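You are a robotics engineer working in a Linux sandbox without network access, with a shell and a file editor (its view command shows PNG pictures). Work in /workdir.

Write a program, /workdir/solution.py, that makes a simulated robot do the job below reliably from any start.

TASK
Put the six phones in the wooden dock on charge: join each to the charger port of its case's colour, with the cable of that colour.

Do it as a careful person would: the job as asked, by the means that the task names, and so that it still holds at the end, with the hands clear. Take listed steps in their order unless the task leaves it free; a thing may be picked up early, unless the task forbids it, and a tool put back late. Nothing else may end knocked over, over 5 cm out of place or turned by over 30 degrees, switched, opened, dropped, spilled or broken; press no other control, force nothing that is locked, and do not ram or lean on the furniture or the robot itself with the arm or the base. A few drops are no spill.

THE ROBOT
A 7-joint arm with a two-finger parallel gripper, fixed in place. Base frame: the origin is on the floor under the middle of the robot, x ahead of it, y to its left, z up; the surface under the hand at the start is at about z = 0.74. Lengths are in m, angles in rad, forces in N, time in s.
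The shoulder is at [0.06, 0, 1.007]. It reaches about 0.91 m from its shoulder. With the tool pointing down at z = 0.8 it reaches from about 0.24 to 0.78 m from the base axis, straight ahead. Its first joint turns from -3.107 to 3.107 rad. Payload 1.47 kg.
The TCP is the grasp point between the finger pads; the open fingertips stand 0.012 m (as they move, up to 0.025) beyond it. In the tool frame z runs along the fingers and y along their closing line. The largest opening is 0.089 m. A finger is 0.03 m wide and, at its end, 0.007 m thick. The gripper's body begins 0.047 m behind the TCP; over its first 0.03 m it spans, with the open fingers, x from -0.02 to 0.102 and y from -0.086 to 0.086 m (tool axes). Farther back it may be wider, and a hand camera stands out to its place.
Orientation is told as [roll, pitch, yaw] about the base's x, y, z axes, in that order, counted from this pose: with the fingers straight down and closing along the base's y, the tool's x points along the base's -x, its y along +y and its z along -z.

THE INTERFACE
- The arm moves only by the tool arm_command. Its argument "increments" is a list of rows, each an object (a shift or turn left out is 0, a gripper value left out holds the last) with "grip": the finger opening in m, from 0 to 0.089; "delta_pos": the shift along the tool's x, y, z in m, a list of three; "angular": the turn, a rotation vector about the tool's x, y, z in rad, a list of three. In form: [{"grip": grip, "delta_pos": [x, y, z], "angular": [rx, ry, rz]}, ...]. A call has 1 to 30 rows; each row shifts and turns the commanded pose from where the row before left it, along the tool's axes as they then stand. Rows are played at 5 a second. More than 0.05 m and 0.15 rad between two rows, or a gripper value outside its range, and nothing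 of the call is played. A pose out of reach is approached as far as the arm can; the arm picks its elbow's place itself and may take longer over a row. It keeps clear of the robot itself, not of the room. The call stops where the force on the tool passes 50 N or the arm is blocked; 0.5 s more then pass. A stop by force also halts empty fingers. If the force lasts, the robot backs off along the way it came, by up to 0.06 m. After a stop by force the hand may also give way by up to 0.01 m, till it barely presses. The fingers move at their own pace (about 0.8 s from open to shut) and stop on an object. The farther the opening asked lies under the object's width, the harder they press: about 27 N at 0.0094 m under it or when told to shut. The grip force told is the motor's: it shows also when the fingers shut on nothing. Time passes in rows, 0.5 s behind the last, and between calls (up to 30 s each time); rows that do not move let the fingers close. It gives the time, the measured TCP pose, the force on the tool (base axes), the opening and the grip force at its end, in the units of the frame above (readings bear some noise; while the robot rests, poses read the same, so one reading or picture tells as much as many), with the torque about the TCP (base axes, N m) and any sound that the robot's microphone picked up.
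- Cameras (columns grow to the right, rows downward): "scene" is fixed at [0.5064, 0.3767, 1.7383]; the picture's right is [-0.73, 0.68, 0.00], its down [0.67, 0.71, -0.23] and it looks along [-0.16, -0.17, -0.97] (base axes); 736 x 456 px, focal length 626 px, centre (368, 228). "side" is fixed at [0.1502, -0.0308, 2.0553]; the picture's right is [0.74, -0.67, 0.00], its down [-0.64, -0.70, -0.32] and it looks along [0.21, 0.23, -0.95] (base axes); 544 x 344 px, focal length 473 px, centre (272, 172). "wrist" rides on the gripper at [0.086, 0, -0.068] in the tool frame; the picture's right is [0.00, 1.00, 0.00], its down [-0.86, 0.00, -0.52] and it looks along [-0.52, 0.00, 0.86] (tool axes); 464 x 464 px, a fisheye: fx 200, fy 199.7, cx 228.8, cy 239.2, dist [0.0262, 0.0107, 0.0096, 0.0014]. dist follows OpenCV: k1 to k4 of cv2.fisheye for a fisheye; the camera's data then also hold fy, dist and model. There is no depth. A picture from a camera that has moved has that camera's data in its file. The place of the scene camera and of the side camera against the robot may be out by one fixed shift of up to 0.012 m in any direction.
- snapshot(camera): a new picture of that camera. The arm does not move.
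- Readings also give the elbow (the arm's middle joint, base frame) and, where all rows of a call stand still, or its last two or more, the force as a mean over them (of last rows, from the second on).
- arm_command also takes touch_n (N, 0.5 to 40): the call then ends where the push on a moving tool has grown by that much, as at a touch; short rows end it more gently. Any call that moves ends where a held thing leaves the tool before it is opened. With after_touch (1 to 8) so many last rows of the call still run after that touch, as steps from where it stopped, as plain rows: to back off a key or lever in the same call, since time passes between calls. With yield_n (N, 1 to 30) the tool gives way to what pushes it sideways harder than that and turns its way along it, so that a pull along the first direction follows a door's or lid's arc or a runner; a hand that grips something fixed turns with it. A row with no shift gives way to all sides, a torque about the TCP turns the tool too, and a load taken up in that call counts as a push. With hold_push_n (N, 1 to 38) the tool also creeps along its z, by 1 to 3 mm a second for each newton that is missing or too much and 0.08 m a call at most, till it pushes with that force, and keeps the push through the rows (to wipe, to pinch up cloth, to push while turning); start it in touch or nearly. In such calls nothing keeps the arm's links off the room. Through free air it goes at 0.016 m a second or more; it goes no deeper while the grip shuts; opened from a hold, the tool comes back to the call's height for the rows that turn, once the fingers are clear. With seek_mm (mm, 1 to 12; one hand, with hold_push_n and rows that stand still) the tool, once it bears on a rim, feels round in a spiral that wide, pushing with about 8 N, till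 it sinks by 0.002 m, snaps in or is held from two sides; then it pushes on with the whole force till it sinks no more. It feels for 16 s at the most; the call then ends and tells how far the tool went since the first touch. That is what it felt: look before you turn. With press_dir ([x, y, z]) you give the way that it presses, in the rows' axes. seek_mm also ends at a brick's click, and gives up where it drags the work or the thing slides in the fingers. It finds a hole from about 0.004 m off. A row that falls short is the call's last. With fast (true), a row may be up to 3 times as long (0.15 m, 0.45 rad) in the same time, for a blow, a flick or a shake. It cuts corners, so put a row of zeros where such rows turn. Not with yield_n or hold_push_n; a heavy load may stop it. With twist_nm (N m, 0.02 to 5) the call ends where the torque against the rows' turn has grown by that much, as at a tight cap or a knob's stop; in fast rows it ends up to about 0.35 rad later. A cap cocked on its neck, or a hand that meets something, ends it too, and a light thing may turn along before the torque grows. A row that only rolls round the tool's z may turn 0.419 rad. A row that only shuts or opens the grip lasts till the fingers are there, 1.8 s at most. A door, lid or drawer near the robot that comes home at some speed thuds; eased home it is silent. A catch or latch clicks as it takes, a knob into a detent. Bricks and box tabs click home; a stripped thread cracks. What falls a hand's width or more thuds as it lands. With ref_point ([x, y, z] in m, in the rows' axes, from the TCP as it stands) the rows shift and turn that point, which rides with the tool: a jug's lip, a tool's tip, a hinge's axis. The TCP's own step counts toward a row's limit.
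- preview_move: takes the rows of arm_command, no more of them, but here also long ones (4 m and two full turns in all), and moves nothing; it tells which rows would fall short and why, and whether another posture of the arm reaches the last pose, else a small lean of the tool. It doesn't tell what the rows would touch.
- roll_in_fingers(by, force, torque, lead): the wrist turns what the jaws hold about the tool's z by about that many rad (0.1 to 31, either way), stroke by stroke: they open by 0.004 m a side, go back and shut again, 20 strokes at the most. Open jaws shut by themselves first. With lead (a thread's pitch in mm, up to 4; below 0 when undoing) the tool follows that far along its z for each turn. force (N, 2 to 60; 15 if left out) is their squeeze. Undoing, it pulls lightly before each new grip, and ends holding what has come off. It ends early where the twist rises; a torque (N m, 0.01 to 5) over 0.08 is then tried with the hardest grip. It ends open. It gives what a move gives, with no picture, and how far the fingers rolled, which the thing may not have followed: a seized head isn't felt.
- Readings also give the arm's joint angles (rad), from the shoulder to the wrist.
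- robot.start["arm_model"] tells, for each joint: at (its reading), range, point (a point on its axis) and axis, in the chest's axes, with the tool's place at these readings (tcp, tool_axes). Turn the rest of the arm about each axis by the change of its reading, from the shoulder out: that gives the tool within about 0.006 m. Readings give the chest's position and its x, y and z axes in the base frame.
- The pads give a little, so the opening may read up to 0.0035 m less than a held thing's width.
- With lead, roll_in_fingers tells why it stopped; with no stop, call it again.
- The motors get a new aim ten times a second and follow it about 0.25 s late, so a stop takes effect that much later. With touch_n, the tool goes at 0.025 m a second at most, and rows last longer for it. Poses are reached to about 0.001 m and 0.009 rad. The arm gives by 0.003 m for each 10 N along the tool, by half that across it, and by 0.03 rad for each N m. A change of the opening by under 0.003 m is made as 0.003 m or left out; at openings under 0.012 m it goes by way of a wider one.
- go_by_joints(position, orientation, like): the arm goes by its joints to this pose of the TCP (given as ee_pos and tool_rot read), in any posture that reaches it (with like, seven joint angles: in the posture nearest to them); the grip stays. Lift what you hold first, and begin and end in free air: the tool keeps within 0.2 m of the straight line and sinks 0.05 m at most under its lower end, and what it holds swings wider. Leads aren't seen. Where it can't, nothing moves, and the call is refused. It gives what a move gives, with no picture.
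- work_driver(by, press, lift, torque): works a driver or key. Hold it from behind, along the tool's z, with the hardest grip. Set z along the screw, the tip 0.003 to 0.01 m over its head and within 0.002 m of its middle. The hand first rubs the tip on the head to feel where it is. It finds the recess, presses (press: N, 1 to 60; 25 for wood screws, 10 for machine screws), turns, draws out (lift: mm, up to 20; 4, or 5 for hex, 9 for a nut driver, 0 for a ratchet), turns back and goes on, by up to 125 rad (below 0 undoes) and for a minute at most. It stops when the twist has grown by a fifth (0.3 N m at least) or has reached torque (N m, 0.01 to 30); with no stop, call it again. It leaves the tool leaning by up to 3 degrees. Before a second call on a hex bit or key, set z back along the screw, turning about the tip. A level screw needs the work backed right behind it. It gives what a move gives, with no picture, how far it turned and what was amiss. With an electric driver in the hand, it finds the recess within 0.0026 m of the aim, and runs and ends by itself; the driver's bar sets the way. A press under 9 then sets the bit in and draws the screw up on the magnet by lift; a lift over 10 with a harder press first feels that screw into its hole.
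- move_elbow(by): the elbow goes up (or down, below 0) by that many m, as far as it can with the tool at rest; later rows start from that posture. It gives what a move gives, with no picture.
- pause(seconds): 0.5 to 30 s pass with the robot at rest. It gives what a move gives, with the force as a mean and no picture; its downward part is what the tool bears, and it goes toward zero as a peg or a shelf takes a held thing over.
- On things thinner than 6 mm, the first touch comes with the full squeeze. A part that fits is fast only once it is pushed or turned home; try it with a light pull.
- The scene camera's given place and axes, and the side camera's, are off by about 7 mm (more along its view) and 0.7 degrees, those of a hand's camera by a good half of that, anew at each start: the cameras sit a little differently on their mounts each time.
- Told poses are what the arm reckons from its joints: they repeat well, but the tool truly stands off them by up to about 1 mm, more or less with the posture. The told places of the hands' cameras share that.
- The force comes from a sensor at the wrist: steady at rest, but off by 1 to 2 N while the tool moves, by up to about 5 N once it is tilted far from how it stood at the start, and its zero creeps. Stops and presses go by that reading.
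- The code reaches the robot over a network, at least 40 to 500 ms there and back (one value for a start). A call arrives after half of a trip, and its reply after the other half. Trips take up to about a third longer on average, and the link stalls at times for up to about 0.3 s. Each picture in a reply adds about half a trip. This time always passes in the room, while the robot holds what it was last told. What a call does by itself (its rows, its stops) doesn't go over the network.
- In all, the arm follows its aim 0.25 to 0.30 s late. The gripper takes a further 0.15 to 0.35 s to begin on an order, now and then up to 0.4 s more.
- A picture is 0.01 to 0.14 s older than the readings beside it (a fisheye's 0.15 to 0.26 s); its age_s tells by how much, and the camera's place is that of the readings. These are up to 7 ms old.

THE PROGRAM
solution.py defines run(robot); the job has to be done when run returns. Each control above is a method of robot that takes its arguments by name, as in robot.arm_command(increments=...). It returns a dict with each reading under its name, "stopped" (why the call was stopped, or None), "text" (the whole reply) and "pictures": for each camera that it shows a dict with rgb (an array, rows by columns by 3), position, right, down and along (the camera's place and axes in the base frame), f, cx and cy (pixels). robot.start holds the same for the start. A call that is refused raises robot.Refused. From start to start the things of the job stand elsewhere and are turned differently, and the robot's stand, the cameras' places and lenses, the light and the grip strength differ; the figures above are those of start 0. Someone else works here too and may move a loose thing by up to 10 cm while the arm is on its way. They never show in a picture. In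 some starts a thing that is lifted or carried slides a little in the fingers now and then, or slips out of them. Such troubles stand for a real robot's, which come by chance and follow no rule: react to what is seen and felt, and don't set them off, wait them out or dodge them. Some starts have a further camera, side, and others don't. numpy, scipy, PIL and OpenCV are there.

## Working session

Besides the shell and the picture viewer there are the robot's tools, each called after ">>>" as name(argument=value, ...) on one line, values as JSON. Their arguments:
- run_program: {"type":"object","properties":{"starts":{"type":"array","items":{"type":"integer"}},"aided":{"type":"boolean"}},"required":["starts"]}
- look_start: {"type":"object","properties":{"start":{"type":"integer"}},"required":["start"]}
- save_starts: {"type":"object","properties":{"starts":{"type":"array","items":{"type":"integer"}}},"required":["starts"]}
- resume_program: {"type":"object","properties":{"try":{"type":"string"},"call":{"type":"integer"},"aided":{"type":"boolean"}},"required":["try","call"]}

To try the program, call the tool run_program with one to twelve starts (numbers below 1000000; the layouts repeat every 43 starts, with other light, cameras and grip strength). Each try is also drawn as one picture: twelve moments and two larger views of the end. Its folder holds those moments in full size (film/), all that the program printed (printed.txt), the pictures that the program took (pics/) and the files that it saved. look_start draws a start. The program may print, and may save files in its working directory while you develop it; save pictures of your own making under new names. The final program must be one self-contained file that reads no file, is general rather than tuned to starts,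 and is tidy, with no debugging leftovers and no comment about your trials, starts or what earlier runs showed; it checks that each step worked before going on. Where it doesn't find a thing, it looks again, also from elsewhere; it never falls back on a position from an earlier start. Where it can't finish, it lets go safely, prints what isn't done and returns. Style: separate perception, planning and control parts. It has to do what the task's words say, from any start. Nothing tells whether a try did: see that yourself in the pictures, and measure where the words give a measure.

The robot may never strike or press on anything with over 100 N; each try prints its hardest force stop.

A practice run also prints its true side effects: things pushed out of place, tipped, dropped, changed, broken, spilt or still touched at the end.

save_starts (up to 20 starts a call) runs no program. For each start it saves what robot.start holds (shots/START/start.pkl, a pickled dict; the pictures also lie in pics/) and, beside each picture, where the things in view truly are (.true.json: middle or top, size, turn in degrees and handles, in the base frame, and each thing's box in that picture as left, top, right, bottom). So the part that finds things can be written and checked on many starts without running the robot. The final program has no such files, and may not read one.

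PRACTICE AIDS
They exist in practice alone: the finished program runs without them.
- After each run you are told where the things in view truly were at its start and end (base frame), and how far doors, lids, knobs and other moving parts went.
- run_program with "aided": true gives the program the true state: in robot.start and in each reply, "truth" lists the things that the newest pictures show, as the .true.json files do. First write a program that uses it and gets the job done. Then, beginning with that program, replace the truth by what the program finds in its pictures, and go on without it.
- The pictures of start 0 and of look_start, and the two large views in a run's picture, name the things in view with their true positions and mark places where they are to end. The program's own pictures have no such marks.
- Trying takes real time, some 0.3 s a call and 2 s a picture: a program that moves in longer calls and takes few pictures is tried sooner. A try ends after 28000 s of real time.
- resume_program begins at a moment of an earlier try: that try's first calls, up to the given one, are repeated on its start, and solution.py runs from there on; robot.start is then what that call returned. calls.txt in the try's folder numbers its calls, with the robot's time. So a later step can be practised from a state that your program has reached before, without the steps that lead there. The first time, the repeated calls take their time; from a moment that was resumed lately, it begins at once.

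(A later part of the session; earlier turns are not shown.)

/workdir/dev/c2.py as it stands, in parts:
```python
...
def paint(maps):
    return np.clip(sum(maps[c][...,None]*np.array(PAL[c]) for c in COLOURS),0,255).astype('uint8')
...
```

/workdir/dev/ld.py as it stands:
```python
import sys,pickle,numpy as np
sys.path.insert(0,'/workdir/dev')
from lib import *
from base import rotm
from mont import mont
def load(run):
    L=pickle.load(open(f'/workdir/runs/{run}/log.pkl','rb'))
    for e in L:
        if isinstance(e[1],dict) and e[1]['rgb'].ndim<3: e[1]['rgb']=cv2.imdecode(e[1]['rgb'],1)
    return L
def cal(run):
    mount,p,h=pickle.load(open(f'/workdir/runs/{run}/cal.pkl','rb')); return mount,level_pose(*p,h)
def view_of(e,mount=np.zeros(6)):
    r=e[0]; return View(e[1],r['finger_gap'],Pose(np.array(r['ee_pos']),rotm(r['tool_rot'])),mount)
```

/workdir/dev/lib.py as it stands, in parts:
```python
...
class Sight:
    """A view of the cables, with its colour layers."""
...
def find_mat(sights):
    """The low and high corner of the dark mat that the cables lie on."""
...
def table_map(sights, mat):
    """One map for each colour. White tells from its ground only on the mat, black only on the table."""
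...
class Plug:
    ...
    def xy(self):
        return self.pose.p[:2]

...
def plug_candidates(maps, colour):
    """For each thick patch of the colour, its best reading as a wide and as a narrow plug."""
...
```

View /workdir/tmp/m.png

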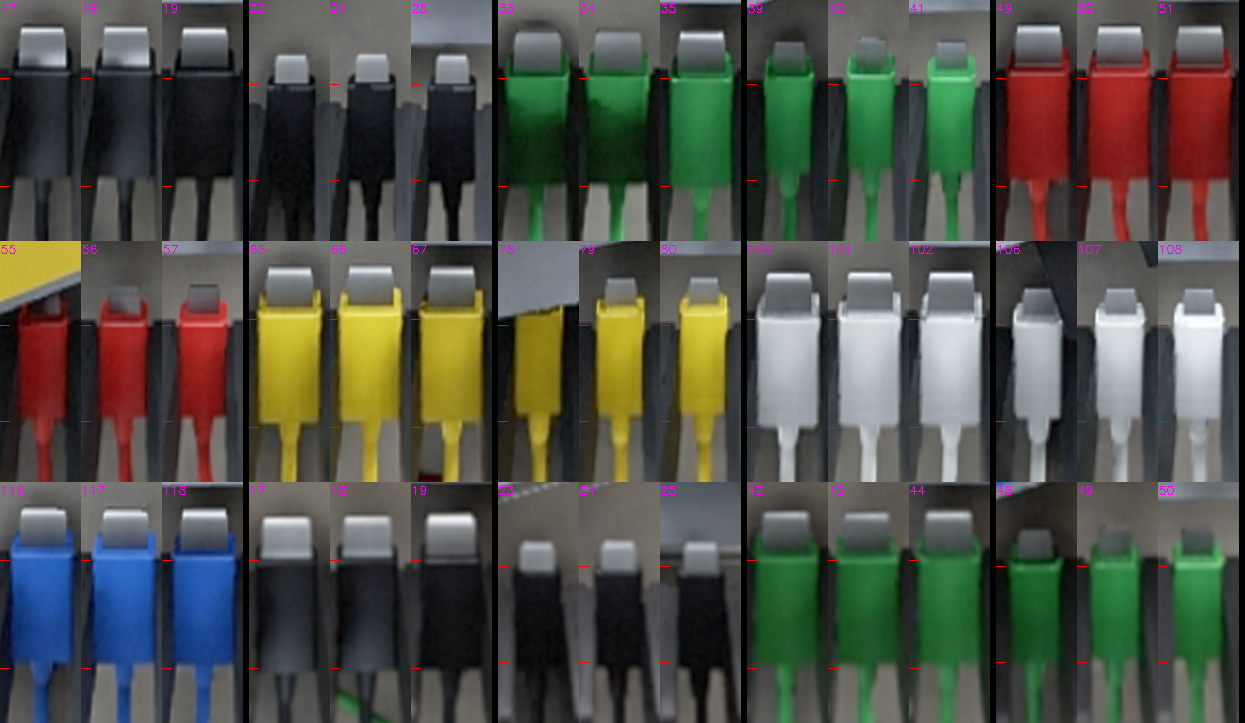

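```bash
cd /workdir/dev && grep -E '^(plan|parking|STEP)' ../runs/015_start3/log.txt | head -14; cat > t7.py <<'E'
from c2 import *
run='015_start10'; L=load(run); mount,dock=cal(run)
S=[Sight(view_of(L[i],mount),dock) for i in range(10,14)]; mat=find_mat(S)
S=[Sight(view_of(L[i],mount),dock) for i in (134,135)]; maps=table_map(S,mat)
for r in plug_candidates(maps,'blue'): print([(p.xy.round(3),round(p.score,2)) for p in r.values()])
a=paint(maps)[:200,440:640]; a=cv2.resize(a,(464,464))
ims=[L[134][1]['rgb'][:,:,::-1],L[135][1]['rgb'][:,:,::-1],a]
run='015_start3'; L=load(run); mount,dock=cal(run); idx=[i for i,e in enumerate(L) if 'survey' in e[4]]; print(idx[:16])
rows=[]
for k in (0,4,8):
    S=[Sight(view_of(L[i],mount),dock) for i in idx[k:k+4]]
    if k==0: mat=find_mat(S)
    rows.append(cv2.resize(paint(table_map(S,mat))[:,100:564+0],None,fx=1,fy=1))
cv2.imwrite('../tmp/m.png',np.vstack([np.hstack(ims),np.hstack(rows)]))
E
python3 t7.py
```

```text
plan 2.17 ('park', 'black', None)
parking 0.17289436330528501
STEP park black [-0.073 -0.101] [-0.175 -0.11 ]
plan 2.06 ('park', 'black', None)
parking 0.19022203975143093
STEP park black [-0.176 -0.066] [-0.19 -0.1 ]
plan 2.06 ('park', 'black', None)
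parking 0.4599672314327745
STEP park black [-0.192 -0.055] [-0.19  0.01]
plan 1.93 ('wide', 'yellow', array([-0.06 , -0.046]))
STEP wide yellow [-0.046 -0.401] [-0.06  -0.136]
plan 1.17 ('wide', 'white', array([-0.06 , -0.046]))
STEP wide white [-0.089 -0.29 ] [-0.06  -0.406]
plan 1.04 ('wide', 'blue', array([-0.06 , -0.046]))
[(array([-0.32 , -0.018]), 0.52), (array([-0.32 , -0.017]), 0.42)]
[(array([-0.318, -0.061]), 0.56), (array([-0.32 , -0.061]), 0.47)]
[(array([-0.32 , -0.021]), 0.51), (array([-0.317, -0.03 ]), 0.41)]
[(array([-0.32 , -0.053]), 0.52), (array([-0.316, -0.042]), 0.41)]
[(array([-0.316, -0.314]), 0.63), (array([-0.316, -0.314]), 0.63)]
[10, 11, 12, 13, 19, 20, 21, 22, 28, 29, 30, 31, 37, 38, 39, 40]
```

View /workdir/tmp/m.png

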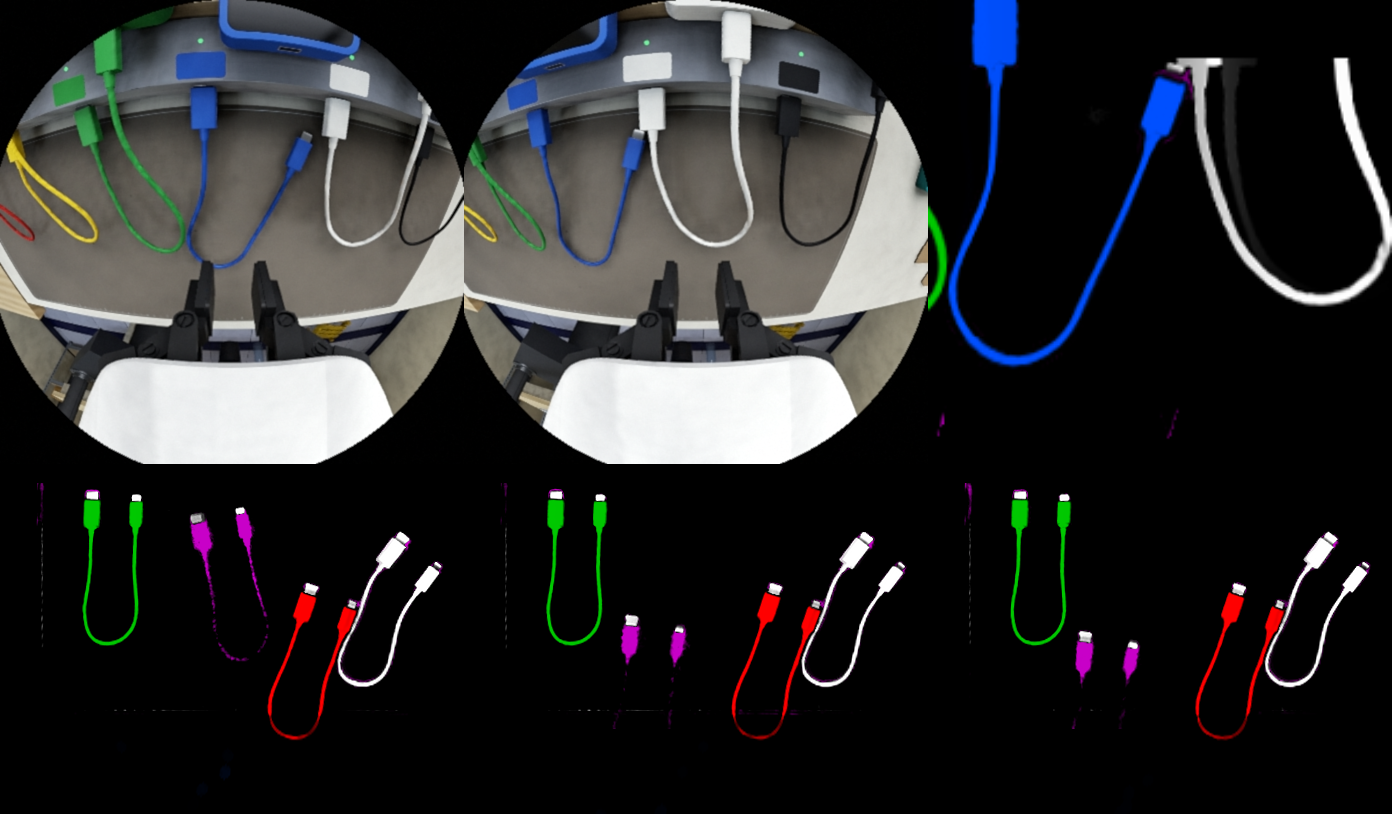

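```bash
cd /workdir; ls; wc -l src/*.py; cat src/a_head.py src/b_view.py
```

```text
dev
pics
runs
shots
solution.py
src
start0
tmp
  131 src/a_head.py
   68 src/b_view.py
  162 src/c_dock.py
  363 src/d_cables.py
  177 src/e_plan.py
   99 src/f_arm.py
  265 src/g_job.py
 1265 total
"""Put six docked phones on charge, each with the cable and the charger port of its colour.

Perception: the wrist camera finds the charger, is calibrated on it, and maps the cables.
Planning:   chooses the next cable, and a free place for every plug that is laid down.
Control:    picks plugs up, pushes them home, and checks each step.
"""
import functools
import itertools
from dataclasses import dataclass

import cv2
import numpy as np
from scipy.ndimage import gaussian_filter1d, map_coordinates
from scipy.optimize import least_squares, linear_sum_assignment
from scipy.signal import find_peaks
from scipy.sparse import coo_matrix
from scipy.sparse.csgraph import dijkstra
from scipy.spatial.transform import Rotation

# ======================================================================================
# The kit and the hand (metres). The dock frame has its origin on the table under the
# charger's leftmost port: x runs into the charger, y to the left, z up.
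# ======================================================================================

SHADES = {"red": (0.47, -0.95, -1.1), "yellow": (0.8, 0.6, -0.8), "green": (-0.55, 0.3, -0.42),
          "blue": (-0.68, -0.2, 0.42), "white": (0.83, 0.8, 0.73), "black": (-0.8, -0.8, -0.8)}
COLOURS = tuple(SHADES)
MAT_TINT = np.array([0.05, 0.0, -0.08])
CORD_LENGTH = 0.25
TABLE_Z = 0.74
BAYS = 6
BAY_PITCH = 0.090
CHARGER_PORT = np.array([0.0, 0.0, 0.0220])
PHONE_PORT = np.array([0.030, -0.045, 0.0567])
LABEL = np.array([0.010, 0.0, 0.0356])
LABEL_SIZE = (0.016, 0.028)
PHONE_TOP = 0.063
LAMP = np.array([0.0255, 0.0, 0.0360])

FINGER_HALF_WIDTH = 0.015
FINGER_THICKNESS = 0.007
FINGER_REACH = 0.025
SHOULDER = np.array([0.06, 0.0, 1.007])
WRIST_TO_TCP = 0.247
WRIST_REACH = 0.705


@dataclass(frozen=True)
class PlugShape:
    """A plug's own frame lies in the middle of its body, with x toward the metal tip."""
    name: str
    length: float
    width: float
    height: float
    tip_length: float
    tip_width: float
    tip_height: float


WIDE = PlugShape("wide", 0.027, 0.016, 0.009, 0.0095, 0.012, 0.0045)
NARROW = PlugShape("narrow", 0.024, 0.0125, 0.008, 0.007, 0.0083, 0.0026)
SHAPES = (WIDE, NARROW)


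# ======================================================================================
# Geometry
# ======================================================================================

def turn(vector):
    return Rotation.from_rotvec(vector).as_matrix()


def turn_vector(matrix):
    return Rotation.from_matrix(matrix).as_rotvec()


def about_z(angle):
    return turn([0.0, 0.0, angle])


def wrap(angle):
    return (angle + np.pi) % (2 * np.pi) - np.pi


def unit(angle):
    return np.array([np.cos(angle), np.sin(angle)])


@dataclass
class Pose:
    p: np.ndarray
    R: np.ndarray

    def __matmul__(self, other):
        return Pose(self.p + self.R @ other.p, self.R @ other.R)

    def inverse(self):
        return Pose(-self.R.T @ self.p, self.R.T)

    def apply(self, points):
        return np.asarray(points, float) @ self.R.T + self.p

    def shifted(self, shift):
        return Pose(self.p + np.asarray(shift, float), self.R)

    @property
    def heading(self):
        return float(np.arctan2(self.R[1, 0], self.R[0, 0]))


def level_pose(x, y, z, heading):
    return Pose(np.array([x, y, z], float), about_z(heading))


def hand_pose(x, y, z, heading=0.0, tilt=0.0):
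    """Fingers down, the camera ahead along the heading; tilt swings the fingers that way."""
    return Pose(np.array([x, y, z], float), about_z(heading) @ np.diag([1.0, -1, -1]) @ turn([0, tilt, 0]))


def box_corners(low, high):
    return np.array(list(itertools.product(*zip(low, high))), float)


def in_bay(point, bay):
    return point - [0.0, bay * BAY_PITCH, 0.0]



def debug(*words):  # DEV
    print(*words, file=debug.file, flush=True)  # DEV
debug.file = None  # DEV

# ======================================================================================
# Perception: pictures
# ======================================================================================

class View:
    """A wrist picture, with the camera's pose corrected for how it sits on its mount."""

    def __init__(self, picture, gap, hand, mount=np.zeros(6)):
        self.picture, self.gap, self.hand = picture, gap, hand
        self.rgb = picture["rgb"].astype(np.float32)
        axes = np.array([picture["right"], picture["down"], picture["along"]]).T
        self.told = Pose(np.array(picture["position"], float), Rotation.from_matrix(axes).as_matrix())
        self.set_mount(mount)
        self.clear = self._clear_pixels()

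    def set_mount(self, mount):
        self.camera = self.told @ Pose(mount[:3], turn(mount[3:]))

    def project(self, points):
        pic = self.picture
        local = (np.asarray(points, float) - self.camera.p) @ self.camera.R
        radius = np.maximum(np.hypot(local[..., 0], local[..., 1]), 1e-9)
        angle = np.arctan2(radius, local[..., 2])
        scale = angle * (1 + angle ** 2 * np.polyval(np.asarray(pic["dist"])[::-1], angle ** 2)) / radius
        return np.stack([pic["cx"] + pic["f"] * scale * local[..., 0],
                         pic["cy"] + pic["fy"] * scale * local[..., 1]], axis=-1)

    def _clear_pixels(self):
        """The pixels inside the lens circle that the hand does not cover."""
        rows, cols = self.rgb.shape[:2]
        mask = np.zeros((rows, cols), np.uint8)
        cv2.circle(mask, (cols // 2, rows // 2), min(rows, cols) // 2 - 6, 1, -1)
        half = self.gap / 2
        reach = FINGER_REACH - 0.013 * (self.gap / 0.089) ** 3
        parts = [((-0.016, half - 0.0005, -0.05), (0.016, half + 0.011, reach + 0.001)),
                 ((-0.017, half, -0.05), (0.017, half + 0.022, reach - 0.028)),
                 ((-0.02, half, -0.07), (0.02, half + 0.05, reach - 0.05))]
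        for (low, high), side in itertools.product(parts, (1, -1)):
            pixels = self.project(self.hand.apply(box_corners(low, high) * [1, side, 1]))
            cv2.fillConvexPoly(mask, cv2.convexHull(np.round(pixels).astype(np.int32)), 0)
        mask[int(self.project(self.hand.apply([0.0, 0.0, -0.036]))[1]):] = 0
        return mask

    def sample(self, points, image=None):
        """The picture's values at a 2-D array of points, and which of them are in view."""
        return self.sample_pixels(self.project(points), image)

    def sample_pixels(self, pixels, image=None):
        pixels = pixels.astype(np.float32)
        values = cv2.remap(self.rgb if image is None else image, pixels, None, cv2.INTER_CUBIC)
        return values, cv2.remap(self.clear, pixels, None, cv2.INTER_NEAREST) > 0


def plane_grid(centre, right, down, width, height, step):
    across = (np.arange(int(round(width / step)) | 1) - int(round(width / step)) // 2) * step
    along = (np.arange(int(round(height / step)) | 1) - int(round(height / step)) // 2) * step
    return centre + across[None, :, None] * np.asarray(right) + along[:, None, None] * np.asarray(down)


def disc(diameter):
    size = int(round(diameter)) | 1
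    return cv2.getStructuringElement(cv2.MORPH_ELLIPSE, (size, size))


def log_colour(rgb):
    return np.log(np.maximum(rgb, 0) + 12.0)
```

```bash
cd /workdir; cat src/d_cables.py
```

```text
# ======================================================================================
# Perception: the cables. All places are in the dock frame.
# ======================================================================================

CELL = 0.001
MAP_X, MAP_Y = (-0.35, 0.0), (-0.68, 0.2)
MAP_SHAPE = (round((MAP_X[1] - MAP_X[0]) / CELL), round((MAP_Y[1] - MAP_Y[0]) / CELL))


def to_cells(points):
    """Column and row in the table map: the charger lies along its top."""
    points = np.asarray(points, float)
    return np.stack([MAP_Y[1] - points[..., 1], MAP_X[1] - points[..., 0]], axis=-1) / CELL


def from_cells(cols, rows):
    return np.stack([MAP_X[1] - np.asarray(rows) * CELL, MAP_Y[1] - np.asarray(cols) * CELL], axis=-1)


def map_points(height):
    rows, cols = np.indices(MAP_SHAPE)
    return np.dstack([from_cells(cols, rows), np.full(MAP_SHAPE, height)])


def look_up(image, points):
    cells = to_cells(points)
    return map_coordinates(image, [cells[..., 1], cells[..., 0]], order=1)


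def ramp(values, low, high):
    return np.clip((values - low) / (high - low), 0.0, 1.0)


def colour_layers(view, dock):
    """For each cable colour, how surely each pixel of a picture shows it (0 to 1)."""
    patch = plane_grid(np.array([-0.14, -0.26, 0.0]), [1, 0, 0], [0, 1, 0], 0.2, 0.56, 0.004)
    rgb, seen = view.sample(dock.apply(patch))
    mat = np.median(rgb[seen] if seen.any() else view.rgb[view.clear > 0], axis=0)
    filled = np.where(view.clear[..., None] > 0, np.minimum(view.rgb, 1.35 * mat), mat)
    ground = cv2.medianBlur(filled[::2, ::2].clip(0, 255).astype(np.uint8), 55)
    ground = log_colour(cv2.resize(ground.astype(np.float32), filled.shape[1::-1]))
    logs = log_colour(view.rgb)
    lighter = (logs - ground).mean(axis=2)
    tint = cv2.GaussianBlur(logs, (0, 0), 0.6) - (log_colour(mat) - MAT_TINT).astype(np.float32)
    tint -= tint.mean(axis=2, keepdims=True)
    saturation = np.linalg.norm(tint, axis=2) + 1e-6
    layers = {}
    for colour in COLOURS[:4]:
        hue = np.array(SHADES[colour], np.float32) - np.float32(np.mean(SHADES[colour]))
        along = tint @ hue / (hue @ hue)
        along *= ramp(along * np.linalg.norm(hue) / saturation, 0.8, 0.9)
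        peak = cv2.dilate(along, disc(7))
        layers[colour] = ramp(along / np.maximum(peak, 0.1), 0.5, 0.85) * ramp(peak, 0.28, 0.5)
    plain = 1 - ramp(saturation, 0.25, 0.36)
    bluer = cv2.GaussianBlur((logs - ground)[..., 2] - (logs - ground)[..., 0], (0, 0), 0.6)
    fringe = cv2.dilate(np.maximum(layers["blue"], layers["green"]), disc(7))
    layers["white"] = plain * ramp(lighter, 0.2, 0.6)
    layers["black"] = plain * (1 - fringe) * ramp(bluer - 0.04 * lighter, 0.07, 0.17) * ramp(lighter, 0.25, 0.05)
    return {colour: layer.astype(np.float32) for colour, layer in layers.items()}


@dataclass
class Sight:
    """A view of the cables, with its colour layers."""
    view: View
    dock: Pose

    def __post_init__(self):
        self.layers = colour_layers(self.view, self.dock)
        self.eye = self.dock.inverse().apply(self.view.camera.p)

    def project(self, points):
        return self.view.project(self.dock.apply(points))


def blend(sights, height, images_of):
    """A map of the table at a height, each place taken from the cameras most nearly above it."""
    points = map_points(height)
    total, weights = 0.0, 1e-30
    for sight in sights:
        values, seen = sight.view.sample_pixels(sight.project(points), images_of(sight))
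        offset = np.linalg.norm(points[..., :2] - sight.eye[:2], axis=2)
        weight = (seen * np.exp(-(offset / 0.06) ** 2).clip(1e-20))[..., None]
        total, weights = total + values * weight, weights + weight
    return (total / weights).astype(np.float32)


def find_mat(sights):
    """The low and high corner of the dark mat that the cables lie on."""
    logs = log_colour(blend(sights, 0.0, lambda sight: sight.view.rgb))
    shade = logs - np.median(logs[40:240, 200:700], axis=(0, 1))
    like = (shade.mean(axis=2) < 0.4) & (shade.mean(axis=2) > -1.0) & (np.ptp(shade, axis=2) < 0.12)
    like = cv2.morphologyEx(like.astype(np.uint8), cv2.MORPH_OPEN, disc(5))
    _, labels, stats, _ = cv2.connectedComponentsWithStats(like)
    mat = labels == 1 + stats[1:, cv2.CC_STAT_AREA].argmax()
    cols, rows = (np.flatnonzero(mat.sum(axis) > 0.4 * mat.sum(axis).max()) for axis in (0, 1))
    return from_cells(cols[-1], rows[-1]), from_cells(cols[0], max(rows[0], 0.018 / CELL))


def on_mat(points, mat, margin=0.0):
    points = np.asarray(points)[..., :2]
    return ((points > mat[0] + margin) & (points < mat[1] - margin)).all(axis=-1)


def table_map(sights, mat):
    """One map for each colour. White tells from its ground only on the mat, black only on the table."""
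    maps = {}
    for names in (COLOURS[:3], COLOURS[3:]):
        merged = blend(sights, 0.005, lambda sight: np.dstack([sight.layers[name] for name in names]))
        maps.update(zip(names, np.moveaxis(merged.clip(0, 1), 2, 0).copy()))
    points = map_points(0.0)
    maps["white"] *= on_mat(points, mat, 0.006)
    maps["black"] *= (points[..., 0] > mat[0][0] - 0.012) & (points[..., 0] < mat[1][0])
    return maps


@dataclass
class Plug:
    colour: str
    shape: PlugShape
    pose: Pose
    score: float = 0.0

    @property
    def xy(self):
        return self.pose.p[:2]

    @property
    def roll(self):
        """The turn about its own axis from lying on a broad face, within a quarter turn."""
        return float(wrap(2 * np.arctan2(self.pose.R[2, 1], self.pose.R[2, 2])) / 2)

    @property
    def pitch(self):
        return float(np.arcsin(self.pose.R[2, 0]))

    def point(self, along):
        return self.pose.apply([along, 0.0, 0.0])


def plug_template(shape, tip_alike):
    """Points around a plug seen from above, with weights: positive on it, negative beside it."""
    points = plane_grid(np.array([-0.006, 0.0, 0.0]), [1, 0, 0], [0, 1, 0], 0.07, 0.03, 0.001).reshape(-1, 3)
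    along, across = points[:, 0], abs(points[:, 1])
    half_length, half_width = shape.length / 2, shape.width / 2
    outside = np.maximum(abs(along) - half_length, across - half_width)
    tip = (along > half_length) & (along < half_length + shape.tip_length + 0.001) & (across < shape.tip_width / 2 + 0.001)
    tail = (along < -half_length) & (across < 0.0035 + 0.15 * (-half_length - along))
    weights = np.where(outside < 0, 1.0, np.where((outside > 0.001) & (outside < 0.005) & ~tail, -0.8, 0.0))
    weights[tip & tip_alike] = 0.0
    weights[tail & (across < 0.0015) & (along > -half_length - 0.014)] = 1.0
    weights[(along > half_length + shape.tip_length + 0.002) & (across < 0.0015)] = -1.0
    return points[weights != 0, :2], weights[weights != 0]


def match_template(evidence, start, template):
    """The best place and heading of a template near start, and its score (1 at the most)."""
    points, weights = template

    def rate(poses):
        cos, sin = np.cos(poses[:, 2:]), np.sin(poses[:, 2:])
        placed = np.stack([poses[:, :1] + cos * points[:, 0] - sin * points[:, 1],
                           poses[:, 1:2] + sin * points[:, 0] + cos * points[:, 1]], axis=-1)
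        return (look_up(evidence, placed) @ weights + weights.sum()) / (2 * weights[weights > 0].sum())

    poses = np.array([[*(start + shift * unit(heading)), heading]
                      for heading in np.arange(24) * np.pi / 12 for shift in (-0.005, 0.0, 0.005)])
    steps = np.array(list(itertools.product((0, -1, 1), repeat=3))) * [1, 1, 60]
    results = []
    for pose in poses[np.argsort(-rate(poses))[:3]]:
        for size in (0.002, 0.002, 0.001, 0.001, 0.0005):
            scores = rate(pose + size * steps)
            pose = pose + size * steps[scores.argmax()]
        results.append((scores.max(), pose))
    return max(results, key=lambda result: result[0])


def plug_candidates(maps, colour):
    """For each thick patch of the colour, its best reading as a wide and as a narrow plug."""
    own = maps[colour]
    hidden = np.max([maps[other] for other in COLOURS[:4] if other != colour], axis=0)
    evidence = np.maximum(2 * own - 1, hidden - 1).astype(np.float32)
    thickness = cv2.GaussianBlur(own, (0, 0), 4.0)
    candidates = []
    for _ in range(5):
        row, col = np.unravel_index(thickness.argmax(), thickness.shape)
        if thickness[row, col] < 0.5:
            break
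        readings = {}
        for shape in (WIDE, NARROW):
            score, (x, y, heading) = match_template(evidence, from_cells(col, row),
                                                    plug_template(shape, colour in ("white", "black")))
            readings[shape] = Plug(colour, shape, level_pose(x, y, shape.height / 2, wrap(heading)), float(score))
        candidates.append(readings)
        best = max(readings.values(), key=lambda plug: plug.score)
        ends = [tuple(to_cells(best.point(along)).round().astype(int)) for along in (-0.012, 0.016)]
        cv2.line(thickness, *ends, 0.0, 16)
        cv2.circle(thickness, (int(col), int(row)), 8, 0.0, -1)
    return candidates


def find_plugs(maps, colour, seated):
    """The likeliest loose plugs of a colour by shape; seated gives the ports of those that are plugged in."""
    shapes = [shape for shape in SHAPES if shape not in seated]
    candidates = [readings for readings in plug_candidates(maps, colour)
                  if all(np.linalg.norm(readings[WIDE].xy - port[:2] + [0.018, 0]) > 0.02 for port in seated.values())]
    best, best_score = {}, 0.0
    for choice in itertools.permutations(candidates + [None] * len(shapes), len(shapes)):
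        plugs = {shape: readings[shape] for shape, readings in zip(shapes, choice) if readings}
        ends = [plug.xy for plug in plugs.values()] + [port[:2] for port in seated.values()]
        score = sum(plug.score - 0.5 for plug in plugs.values())
        if score > best_score and (len(ends) < 2 or 0.008 < np.linalg.norm(ends[0] - ends[1]) < CORD_LENGTH + 0.05):
            best, best_score = plugs, score
    return best


def trace_cord(maps, mat, colour, start, end):
    """The cord's path between two points, as the cheapest way through the map of its colour."""
    unsure = np.maximum(np.max(list(maps.values()), axis=0), ~on_mat(map_points(0.0), mat, 0.008))
    own = cv2.GaussianBlur(maps[colour], (0, 0), 1.0)
    cost = (1.0 + (1 - own) ** 2 * (100.0 - 88.0 * cv2.dilate(unsure.astype(np.float32), disc(3))))[::2, ::2]
    index = np.arange(cost.size).reshape(cost.shape)
    pairs = [(index[:, :-1], index[:, 1:], 1.0), (index[:-1], index[1:], 1.0),
             (index[:-1, :-1], index[1:, 1:], 2 ** 0.5), (index[:-1, 1:], index[1:, :-1], 2 ** 0.5)]
    first, second = (np.concatenate([pair[k].ravel() for pair in pairs]) for k in (0, 1))
    lengths = np.concatenate([np.full(pair[0].size, pair[2]) for pair in pairs])
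    graph = coo_matrix((lengths * (cost.flat[first] + cost.flat[second]), (first, second)), (cost.size, cost.size))
    source, node = (index[tuple(np.clip((to_cells(point)[::-1] / 2).round().astype(int), 0, np.array(cost.shape) - 1))]
                    for point in (end, start))
    before = dijkstra(graph.tocsr(), directed=False, indices=source, return_predecessors=True)[1]
    path = [node]
    while path[-1] != source:
        path.append(before[path[-1]])
    rows, cols = np.unravel_index(path, cost.shape)
    return from_cells(2 * cols, 2 * rows)


def soft_hull(outline, pixels):
    """1 inside the convex hull of the outline's points and 0 outside, with a soft edge."""
    corners = outline[cv2.convexHull(outline.astype(np.float32), returnPoints=False)[:, 0]]
    edges = np.roll(corners, -1, axis=0) - corners
    inward = edges[:, ::-1] * [-1, 1] / np.linalg.norm(edges, axis=1, keepdims=True).clip(1e-9)
    depth = (pixels @ inward.T - (corners * inward).sum(axis=1)).min(axis=1)
    return 0.5 + 0.5 * np.tanh(depth / 1.1)


def plug_parts(shape):
    """Corner points of the body, the strain relief, the tip and the wedge that holds the cord."""
    length, width, height, bevel = shape.length / 2, shape.width / 2, shape.height / 2, 0.0026

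    def prism(*sections):
        return np.array([[x, y * side, z * up] for x, y, z in sections for side in (1, -1) for up in (1, -1)])

    body = prism(*[(x, width - a, height - b) for x in (-length, length) for a, b in ((bevel, 0), (0, bevel))])
    relief = prism((-length, 0.0027, 0.002), (-length - 0.008, 0.0018, 0.0015))
    tip = prism(*[(x, shape.tip_width / 2 + 0.001, shape.tip_height / 2 + 0.001)
                  for x in (length - 0.0005, length + shape.tip_length + 0.002)])
    wedge = prism((-length - 0.007, 0.004, 0.004), (-length - 0.03, 0.014, 0.008))
    return body, relief, tip, wedge


def fit_plug(sights, mat, guess, shape, roll):
    """Fit a plug's full pose to its outlines in several views. The score is 1 for a perfect fit."""
    body, relief, tip, wedge = plug_parts(shape)

    def pose_of(x):
        return Pose(x[:3], Rotation.from_euler("ZYX", x[3:]).as_matrix())

    def window(sight, pose):
        near = np.zeros_like(sight.view.clear)
        outline = sight.project(pose.apply(np.sign(body) * (abs(body) + [0.007, 0.005, 0.004])))
        cv2.fillConvexPoly(near, cv2.convexHull(outline.round().astype(np.int32)), 1)
        rows, cols = np.nonzero(near & sight.view.clear)
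        pixels = np.stack([cols, rows], axis=1)
        others = np.max([sight.layers[name][rows, cols] for name in COLOURS[:4] if name != guess.colour], axis=0)
        weight = (1 - others) * (1 - soft_hull(sight.project(pose.apply(wedge)), pixels))
        if guess.colour in ("white", "black"):
            weight *= 1 - soft_hull(sight.project(pose.apply(tip)), pixels)
        return pixels, sight.layers[guess.colour][rows, cols], weight

    def misfit(x, windows):
        pose, errors = pose_of(x), []
        for sight, (pixels, shown, weight) in zip(sights, windows):
            drawn = np.maximum(*(soft_hull(sight.project(pose.apply(part)), pixels) for part in (body, relief)))
            errors.append((drawn - shown) * weight)
        lowest = pose.apply(body)[:, 2].min()
        return np.concatenate(errors + [[np.arctan(lowest / 0.002) * 3.0, x[4] / 0.2, np.sin(2 * x[5]) / 0.6]])

    x = np.r_[guess.xy, (shape.height * np.cos(roll) + shape.width * abs(np.sin(roll))) / 2, guess.pose.heading, 0.0, roll]
    for _ in range(3):
        windows = [window(sight, pose_of(x)) for sight in sights]
        fit = least_squares(misfit, x, args=(windows,), x_scale=[0.001] * 3 + [0.1] * 3, diff_step=None, max_nfev=12)
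        x = fit.x
    area = sum((shown * weight).sum() for _, shown, weight in windows)
    return Plug(guess.colour, shape, pose_of(x), float(1 - 2 * fit.cost / max(area, 1.0)))


def measure_plug(sights, mat, guess, shapes):
    """The best fit over the given shapes, whether the plug lies flat, leans or stands on its edge."""
    fits = [fit_plug(sights, mat, guess, shape, roll) for shape in shapes for roll in (0.0, np.pi / 2)]
    debug("  fits", [(plug.shape.name, round(plug.roll, 2), round(plug.score, 3)) for plug in fits])  # DEV
    return max(fits, key=lambda plug: plug.score)


@dataclass
class Cable:
    colour: str
    plugs: dict
    cord: np.ndarray


@dataclass
class Table:
    """What one survey shows: a map for each colour, and the loose plugs and cord of each cable."""
    maps: dict
    cables: dict


def read_table(sights, mat, ports, seated):
    maps = table_map(sights, mat)
    cables = {}
    for colour in COLOURS:
        plugs = find_plugs(maps, colour, {shape: ports[colour, shape] for shape in SHAPES if (colour, shape) in seated})
        ends = [plugs[shape].point(-shape.length / 2) if shape in plugs else ports[colour, shape] - [0.035, 0, 0]
                for shape in SHAPES if shape in plugs or (colour, shape) in seated]
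        cord = trace_cord(maps, mat, colour, *ends) if plugs and len(ends) == 2 else np.zeros((0, 2))
        cables[colour] = Cable(colour, plugs, cord)
    return Table(maps, cables)


def plug_shown(sight, plug):
    """The share of a plug's top that a picture shows in the plug's colour."""
    top = plane_grid(np.zeros(3), [1, 0, 0], [0, 1, 0], plug.shape.length - 0.006, 0.004, 0.001)
    shown, seen = sight.view.sample_pixels(sight.project(plug.pose.apply(top)), sight.layers[plug.colour])
    return float(shown[seen].mean()) if seen.any() else 1.0


def body_ends(view, shape, grip):
    """Where a held plug's body seems to end in front and behind, along its own axis."""
    step = 0.00025
    strip = plane_grid(np.array([0.0, 0.0, shape.height / 2]), [1, 0, 0], [0, 1, 0], shape.length + 0.03,
                       shape.width - 0.005, step)
    logs = log_colour(view.sample((view.hand @ grip.inverse()).apply(strip))[0])
    across, along = abs(strip[:, 0, 1]), strip[0, :, 0]
    ends = []
    for side, rows in ((1, across < shape.tip_width / 2 - 0.0015), (-1, across > 0.0025)):
        profile = gaussian_filter1d(logs[rows].mean(axis=0), 0.0008 / step, axis=0, order=1)
        change = np.linalg.norm(profile, axis=1) + 2 * np.linalg.norm(profile - profile.mean(axis=1, keepdims=True), axis=1)
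        change *= (along * side > shape.length / 2 - 0.009) & (along * side < shape.length / 2 + 0.009)
        peaks = find_peaks(change, height=0.6 * change.max())[0][::side]
        ends.append(along[peaks[0]] if len(peaks) else np.nan)
    return np.array(ends)


def slide_in_fingers(before, after, shape, grip):
    """How far a held plug has sunk in the fingers between two pictures; 0 where they do not clearly show it."""
    shifts = body_ends(after, shape, grip) - body_ends(before, shape, grip)
    eye = (grip @ after.hand.inverse()).apply(after.camera.p)
    debug("slide", (shifts * 1000).round(1))  # DEV
    if not (shifts.min() > 0.0015 and np.ptp(shifts) < 0.004):
        return 0.0
    return float(shifts.mean() * eye[2] / eye[0])
```

```bash
cd /workdir; cat src/e_plan.py src/f_arm.py
```

```text
# ======================================================================================
# Planning: grips and reach
# ======================================================================================

def within_reach(hand):
    return np.linalg.norm(hand.p - WRIST_TO_TCP * hand.R[:, 2] - SHOULDER) <= WRIST_REACH


def leaned(hand):
    """The hand's pose, leaned back toward the robot as far as its reach demands."""
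    outward = (hand.p - SHOULDER) * [1, 1, 0]
    axis = np.cross(outward, [0.0, 0.0, 1.0]) / np.linalg.norm(outward)
    poses = [Pose(hand.p, turn(axis * angle) @ hand.R) for angle in np.arange(0.0, 0.9, 0.02)]
    return next((pose for pose in poses if within_reach(pose)), poses[-1])


def resting_pose(plug):
    """A measured plug's pose as the closing fingers will line it up, with small errors in height and pitch taken out."""
    shape = plug.shape
    pitch = plug.pitch if abs(plug.pitch) > 0.08 else 0.0
    lowest = max(shape.height / 2 + shape.length / 2 * abs(np.sin(pitch)),
                 shape.tip_height / 2 - (shape.length / 2 + shape.tip_length) * np.sin(pitch))
    height = lowest if plug.pose.p[2] < lowest + 0.003 else plug.pose.p[2] - 0.001
    return Pose(np.array([*plug.xy, height]), about_z(plug.pose.heading) @ turn([0.0, -pitch, 0.0]))


def grip_on(shape, lying, tilt):
    """The hand in the frame of a plug that it holds by its sides, clear of its front and of what it lies on."""
    hand = hand_pose(0.0, 0.0, 0.0, 0.0, tilt)
    corner = np.array([shape.length / 2 - 0.0028, 0.0, -shape.height / 2])
    hand = hand.shifted(corner - hand.R @ [FINGER_HALF_WIDTH, 0.0, FINGER_REACH])
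    ends = [[side * FINGER_HALF_WIDTH, 0.0, FINGER_REACH] for side in (1, -1)]
    ground = lying.apply([[side * shape.length / 2, 0.0, -shape.height / 2] for side in (1, -1)])[:, 2].min()
    return hand.shifted([0.0, 0.0, max(ground + 0.0008 - (lying @ hand).apply(ends)[:, 2].min(), 0.0)])


def plan_grip(shape, lying, goals):
    """The least tilted grip that reaches a plug where it lies and at its goals, and the hand's pose for taking it.

    For the taking alone the hand may also roll a little: the closing fingers line the plug up.
    """
    tilts = max(-np.arcsin(lying.R[2, 0]), 0.0) + np.arange(0.0, 0.5, 0.025)
    for tilt, roll in sorted(itertools.product(tilts, (0.0, 0.08, -0.08, 0.16, -0.16)),
                             key=lambda pair: pair[0] + 1.5 * abs(pair[1])):
        grip = grip_on(shape, lying, tilt)
        taking = lying @ Pose(np.array([0.0, 0.0, 0.012 * abs(roll)]), turn([roll, 0.0, 0.0])) @ grip
        if within_reach(taking) and all(within_reach(goal @ grip) for goal in goals):
            break
    return grip, taking


# ======================================================================================
# Planning: which cable next, and where to lay it. Costs are in units of one parking move.
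# ======================================================================================

HANG = np.array([-0.061, -0.032])
LANDINGS = [np.array([x, y]) for x in (-0.06, -0.045, -0.08, -0.1) for y in (-0.046, -0.036, -0.056)]


def patch(pose, along, across, step=0.001):
    """The points of a rectangle, given by its limits in a pose's frame."""
    grid = np.meshgrid(np.arange(*along, step), np.arange(*across, step), [0.0])
    return pose.apply(np.stack(grid, axis=-1).reshape(-1, 3))


def finger_prints(plug, clearance=0.004):
    """The two patches of table that the fingers come down on."""
    shape = plug.shape
    pose = level_pose(*plug.pose.p, plug.pose.heading)
    along = (shape.length / 2 - 0.033, shape.length / 2 - 0.002)
    inner, outer = shape.width / 2 + 0.002, shape.width / 2 + clearance + FINGER_THICKNESS + 0.001
    return np.vstack([patch(pose, along, (inner, outer)), patch(pose, along, (-outer, -inner))])


def covered_area(image, points):
    return float(look_up(image, points).sum())


def hindrance(table, plug, other):
    """The cost of lifting a cable by this plug while the cable of another colour lies where it does."""
    own, others, shape = table.maps[plug.colour], table.maps[other], plug.shape
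    body = patch(plug.pose, (-shape.length / 2 - 0.015, shape.length / 2), (-shape.width / 2, shape.width / 2))
    cord = table.cables[plug.colour].cord
    on_top = np.maximum(look_up(others, cord) - look_up(own, cord), 0).sum() if len(cord) else 0.0
    return (3.0 * ramp(covered_area(others, finger_prints(plug)), 8, 60)
            + 3.0 * ramp(covered_area(others, body), 15, 50) + 1.3 * ramp(on_top, 0.2, 1.2))


def in_loop(points, ports, colour):
    """Which of the points lie under the loop that a cable makes once it is plugged in."""
    left, right = ports[colour, WIDE][1] + 0.008, ports[colour, NARROW][1] - 0.014
    return (points[:, 0] > -0.145) & (points[:, 1] < left) & (points[:, 1] > right)


def loop_hindrance(cable, ports, other):
    """The cost of lifting a cable once the cable of another colour is plugged in."""
    cost = 0.0
    for shape, plug in cable.plugs.items():
        if shape is WIDE:
            cost += 3.0 * ramp(in_loop(finger_prints(plug), ports, other).mean(), 0.0, 0.15)
        else:
            cost += 0.5 * in_loop(plug.pose.p[None], ports, other).mean()
    return cost


def landing_cost(table, ports, colour, landing, other):
    """The cost of laying a narrow plug at a landing place while another cable lies where it does."""
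    pose = level_pose(*(ports[colour, WIDE][:2] + landing), 0.0, 0.0)
    inner = covered_area(table.maps[other], patch(pose, (-0.028, 0.024), (-0.018, 0.018)))
    outer = covered_area(table.maps[other], patch(pose, (-0.04, 0.032), (-0.027, 0.027)))
    return 2.0 * ramp(inner, 5, 60) + 0.8 * ramp(outer, 5, 200)


@dataclass
class Step:
    kind: str
    plug: Plug
    place: np.ndarray = None


def choose_step(table, ports, seated, setbacks):
    """The first step of the cheapest way to plug in all cables, parking some out of the way first."""
    for colour in COLOURS:
        plug = table.cables[colour].plugs.get(NARROW)
        if plug and (colour, WIDE) in seated and setbacks[colour, NARROW] < 3:
            return Step("narrow", plug)
    loose = [colour for colour in COLOURS if WIDE in table.cables[colour].plugs and setbacks[colour, WIDE] < 8]
    pairs = list(itertools.permutations(loose, 2))
    hinder = {(a, b): hindrance(table, table.cables[a].plugs[WIDE], b) for a, b in pairs}
    looped = {(a, b): loop_hindrance(table.cables[a], ports, b) for a, b in pairs}
    crowd = {(a, b): np.array([landing_cost(table, ports, a, landing, b) for landing in LANDINGS]) for a, b in pairs}
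    detour = 5.0 * np.linalg.norm((np.array(LANDINGS) - LANDINGS[0]) * [1, 3], axis=1)

    @functools.lru_cache(maxsize=None)
    def cheapest(lying, parked):
        options = [] if lying or parked else [(0.0, None)]
        done = [colour for colour in loose if colour not in lying | parked]
        for colour in sorted(lying | parked):
            others = lying - {colour}
            lift = 0.0
            if colour in lying:
                lift = (sum(hinder[colour, other] for other in others) + sum(looped[colour, other] for other in done)
                        + 0.3 * setbacks[colour, WIDE] * len(others))
                options.append((lift + 1.0 + 0.01 * len(others) + cheapest(others, parked | {colour})[0],
                                ("park", colour, None)))
            landings = detour + sum(crowd[colour, other] for other in others)
            options.append((lift + landings.min() + cheapest(others, parked - {colour})[0],
                            ("wide", colour, LANDINGS[landings.argmin()])))
        return min(options, key=lambda option: option[0])

    cost, first = cheapest(frozenset(loose), frozenset())
    debug("plan", round(cost, 2), first)  # DEV
    if first is None:
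        return None
    kind, colour, landing = first
    plug = table.cables[colour].plugs[WIDE]
    return Step(kind, plug, parking_place(table, ports, plug) if kind == "park" else ports[colour, WIDE][:2] + landing)


def parking_place(table, ports, plug):
    """A place for a cable's narrow plug, with the wide one beside it, clear of all loops to come."""
    others = np.max([image for colour, image in table.maps.items() if colour != plug.colour], axis=0)
    wides = [cable.plugs[WIDE] for cable in table.cables.values() if WIDE in cable.plugs and cable.colour != plug.colour]

    def cost(place):
        pose = level_pose(*place, 0.0, 0.0)
        wide = patch(pose, (-0.03, 0.028), (0.02, 0.07), 0.002)
        whole = patch(pose, (-0.14, 0.025), (-0.014, 0.058), 0.002)
        buried = [abs(pose.inverse().apply(other.pose.p)[:2] - [-0.055, 0.022]) < [0.11, 0.06] for other in wides]
        return (sum(3.0 * ramp(in_loop(wide, ports, colour).mean(), 0.0, 0.1) for colour in COLOURS if colour != plug.colour)
                + 3.0 * ramp(4 * covered_area(others, wide), 5, 150) + 1.5 * ramp(4 * covered_area(others, whole), 10, 400)
                + 3.0 * sum(np.all(inside) for inside in buried) + 1.0 * np.linalg.norm(place - plug.xy) + 2.0 * abs(place[0] + 0.14))

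    places = [np.array([x, y]) for x in (-0.12, -0.15, -0.175, -0.19) for y in np.arange(-0.55, 0.011, 0.01)]
    debug("parking", min(map(cost, places)))  # DEV
    return min(places, key=cost)

# ======================================================================================
# Control: the arm
# ======================================================================================

TOOL_AT_REST = np.diag([-1.0, 1.0, -1.0])


class Arm:
    """Moves the hand to poses in the base frame, keeping track of the pose last commanded."""

    def __init__(self, robot):
        self.robot = robot
        self.reading = robot.start
        self.aim = self.pose

    @property
    def pose(self):
        turned = Rotation.from_euler("xyz", self.reading["tool_rot"]).as_matrix()
        return Pose(np.array(self.reading["ee_pos"], float), turned @ TOOL_AT_REST)

    @property
    def gap(self):
        return self.reading["finger_gap"]

    @property
    def force(self):
        return np.array(self.reading["contact_force"], float)

    def heard(self, sound):
        return any("heard" in line and sound in line for line in self.reading["text"].splitlines())

    def picture(self):
        return self.robot.snapshot(camera="wrist")["pictures"]["wrist"]

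    def unfold(self, target):
        """Go to a pose by the joints, into a posture with the elbow up and the wrist untwisted."""
        bearing = np.arctan2(*(target.p - SHOULDER)[1::-1])
        posture = [bearing, 0.0, 0.0, 1.9, 0.0, 1.2, wrap(bearing - target.heading)]
        angles = Rotation.from_matrix(target.R @ TOOL_AT_REST).as_euler("xyz")
        try:
            self.reading = self.robot.go_by_joints(position=target.p.tolist(), orientation=angles.tolist(),
                                                   like=[float(angle) for angle in posture])
            self.aim = self.pose if self.reading["stopped"] else target
        except self.robot.Refused:
            self.move(target, rest=2)

    def play(self, poses, rest=0, grip=None, **options):
        """Go through the poses, one a row. Returns False where the arm was stopped on the way."""
        poses = list(poses)
        poses += [poses[-1] if poses else self.aim] * rest
        for first in range(0, len(poses), 30):
            rows = []
            for pose in poses[first:first + 30]:
                step, self.aim = self.aim.inverse() @ pose, pose
                rows.append({"delta_pos": step.p.tolist(), "angular": turn_vector(step.R).tolist()})
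            if grip is not None:
                rows[0]["grip"] = float(grip)
            self.reading = self.robot.arm_command(increments=rows, **options)
            if self.reading["stopped"] or "hold_push_n" in options:
                self.aim = self.pose
                return not self.reading["stopped"]
        return True

    def path(self, start, target, step=0.045, eased=False):
        """Poses along the straight line; the hand turns by the way that keeps its last joint in range."""
        bearings = [np.arctan2(*(pose.p - SHOULDER)[1::-1]) for pose in (start, target)]
        headings = [bearing + wrap(pose.heading - bearing) for bearing, pose in zip(bearings, (start, target))]
        swing = headings[1] - headings[0]
        lean = turn_vector(start.R.T @ about_z(-swing) @ target.R)
        length = max(np.linalg.norm(target.p - start.p) / step, (abs(swing) + np.linalg.norm(lean)) / 0.14, 1e-6)
        shares = np.linspace(0.0, 1.0, 1 + int(np.ceil(max(2 * length, 5) if eased else length)))[1:]
        if eased:
            shares -= np.sin(2 * np.pi * shares) / (2 * np.pi)
        return [Pose(start.p + share * (target.p - start.p), about_z(share * swing) @ start.R @ turn(share * lean))
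                for share in shares]

    def move(self, *targets, step=0.045, eased=False, **options):
        legs = [self.path(start, target, step, eased) for start, target in zip((self.aim,) + targets, targets)]
        return self.play(itertools.chain(*legs), **options)

    def settle(self, target, **options):
        """Move through free air, and then take out what error the readings show."""
        moved = self.move(target, rest=2, **options)
        for _ in range(2):
            error = target.inverse() @ self.pose
            if not moved or (np.linalg.norm(error.p) < 0.0008 and np.linalg.norm(turn_vector(error.R)) < 0.012):
                break
            self.aim = self.pose
            moved = self.move(target, rest=2)
        return moved

        self.reading = self.robot.arm_command(increments=[{"grip": float(opening)}])

    def rise(self, height, **options):
        """Straight up to a height, unless the hand is there already."""
        if self.aim.p[2] < height - 0.002:
            self.move(leaned(self.aim.shifted([0.0, 0.0, height - self.aim.p[2]])), **options)
```

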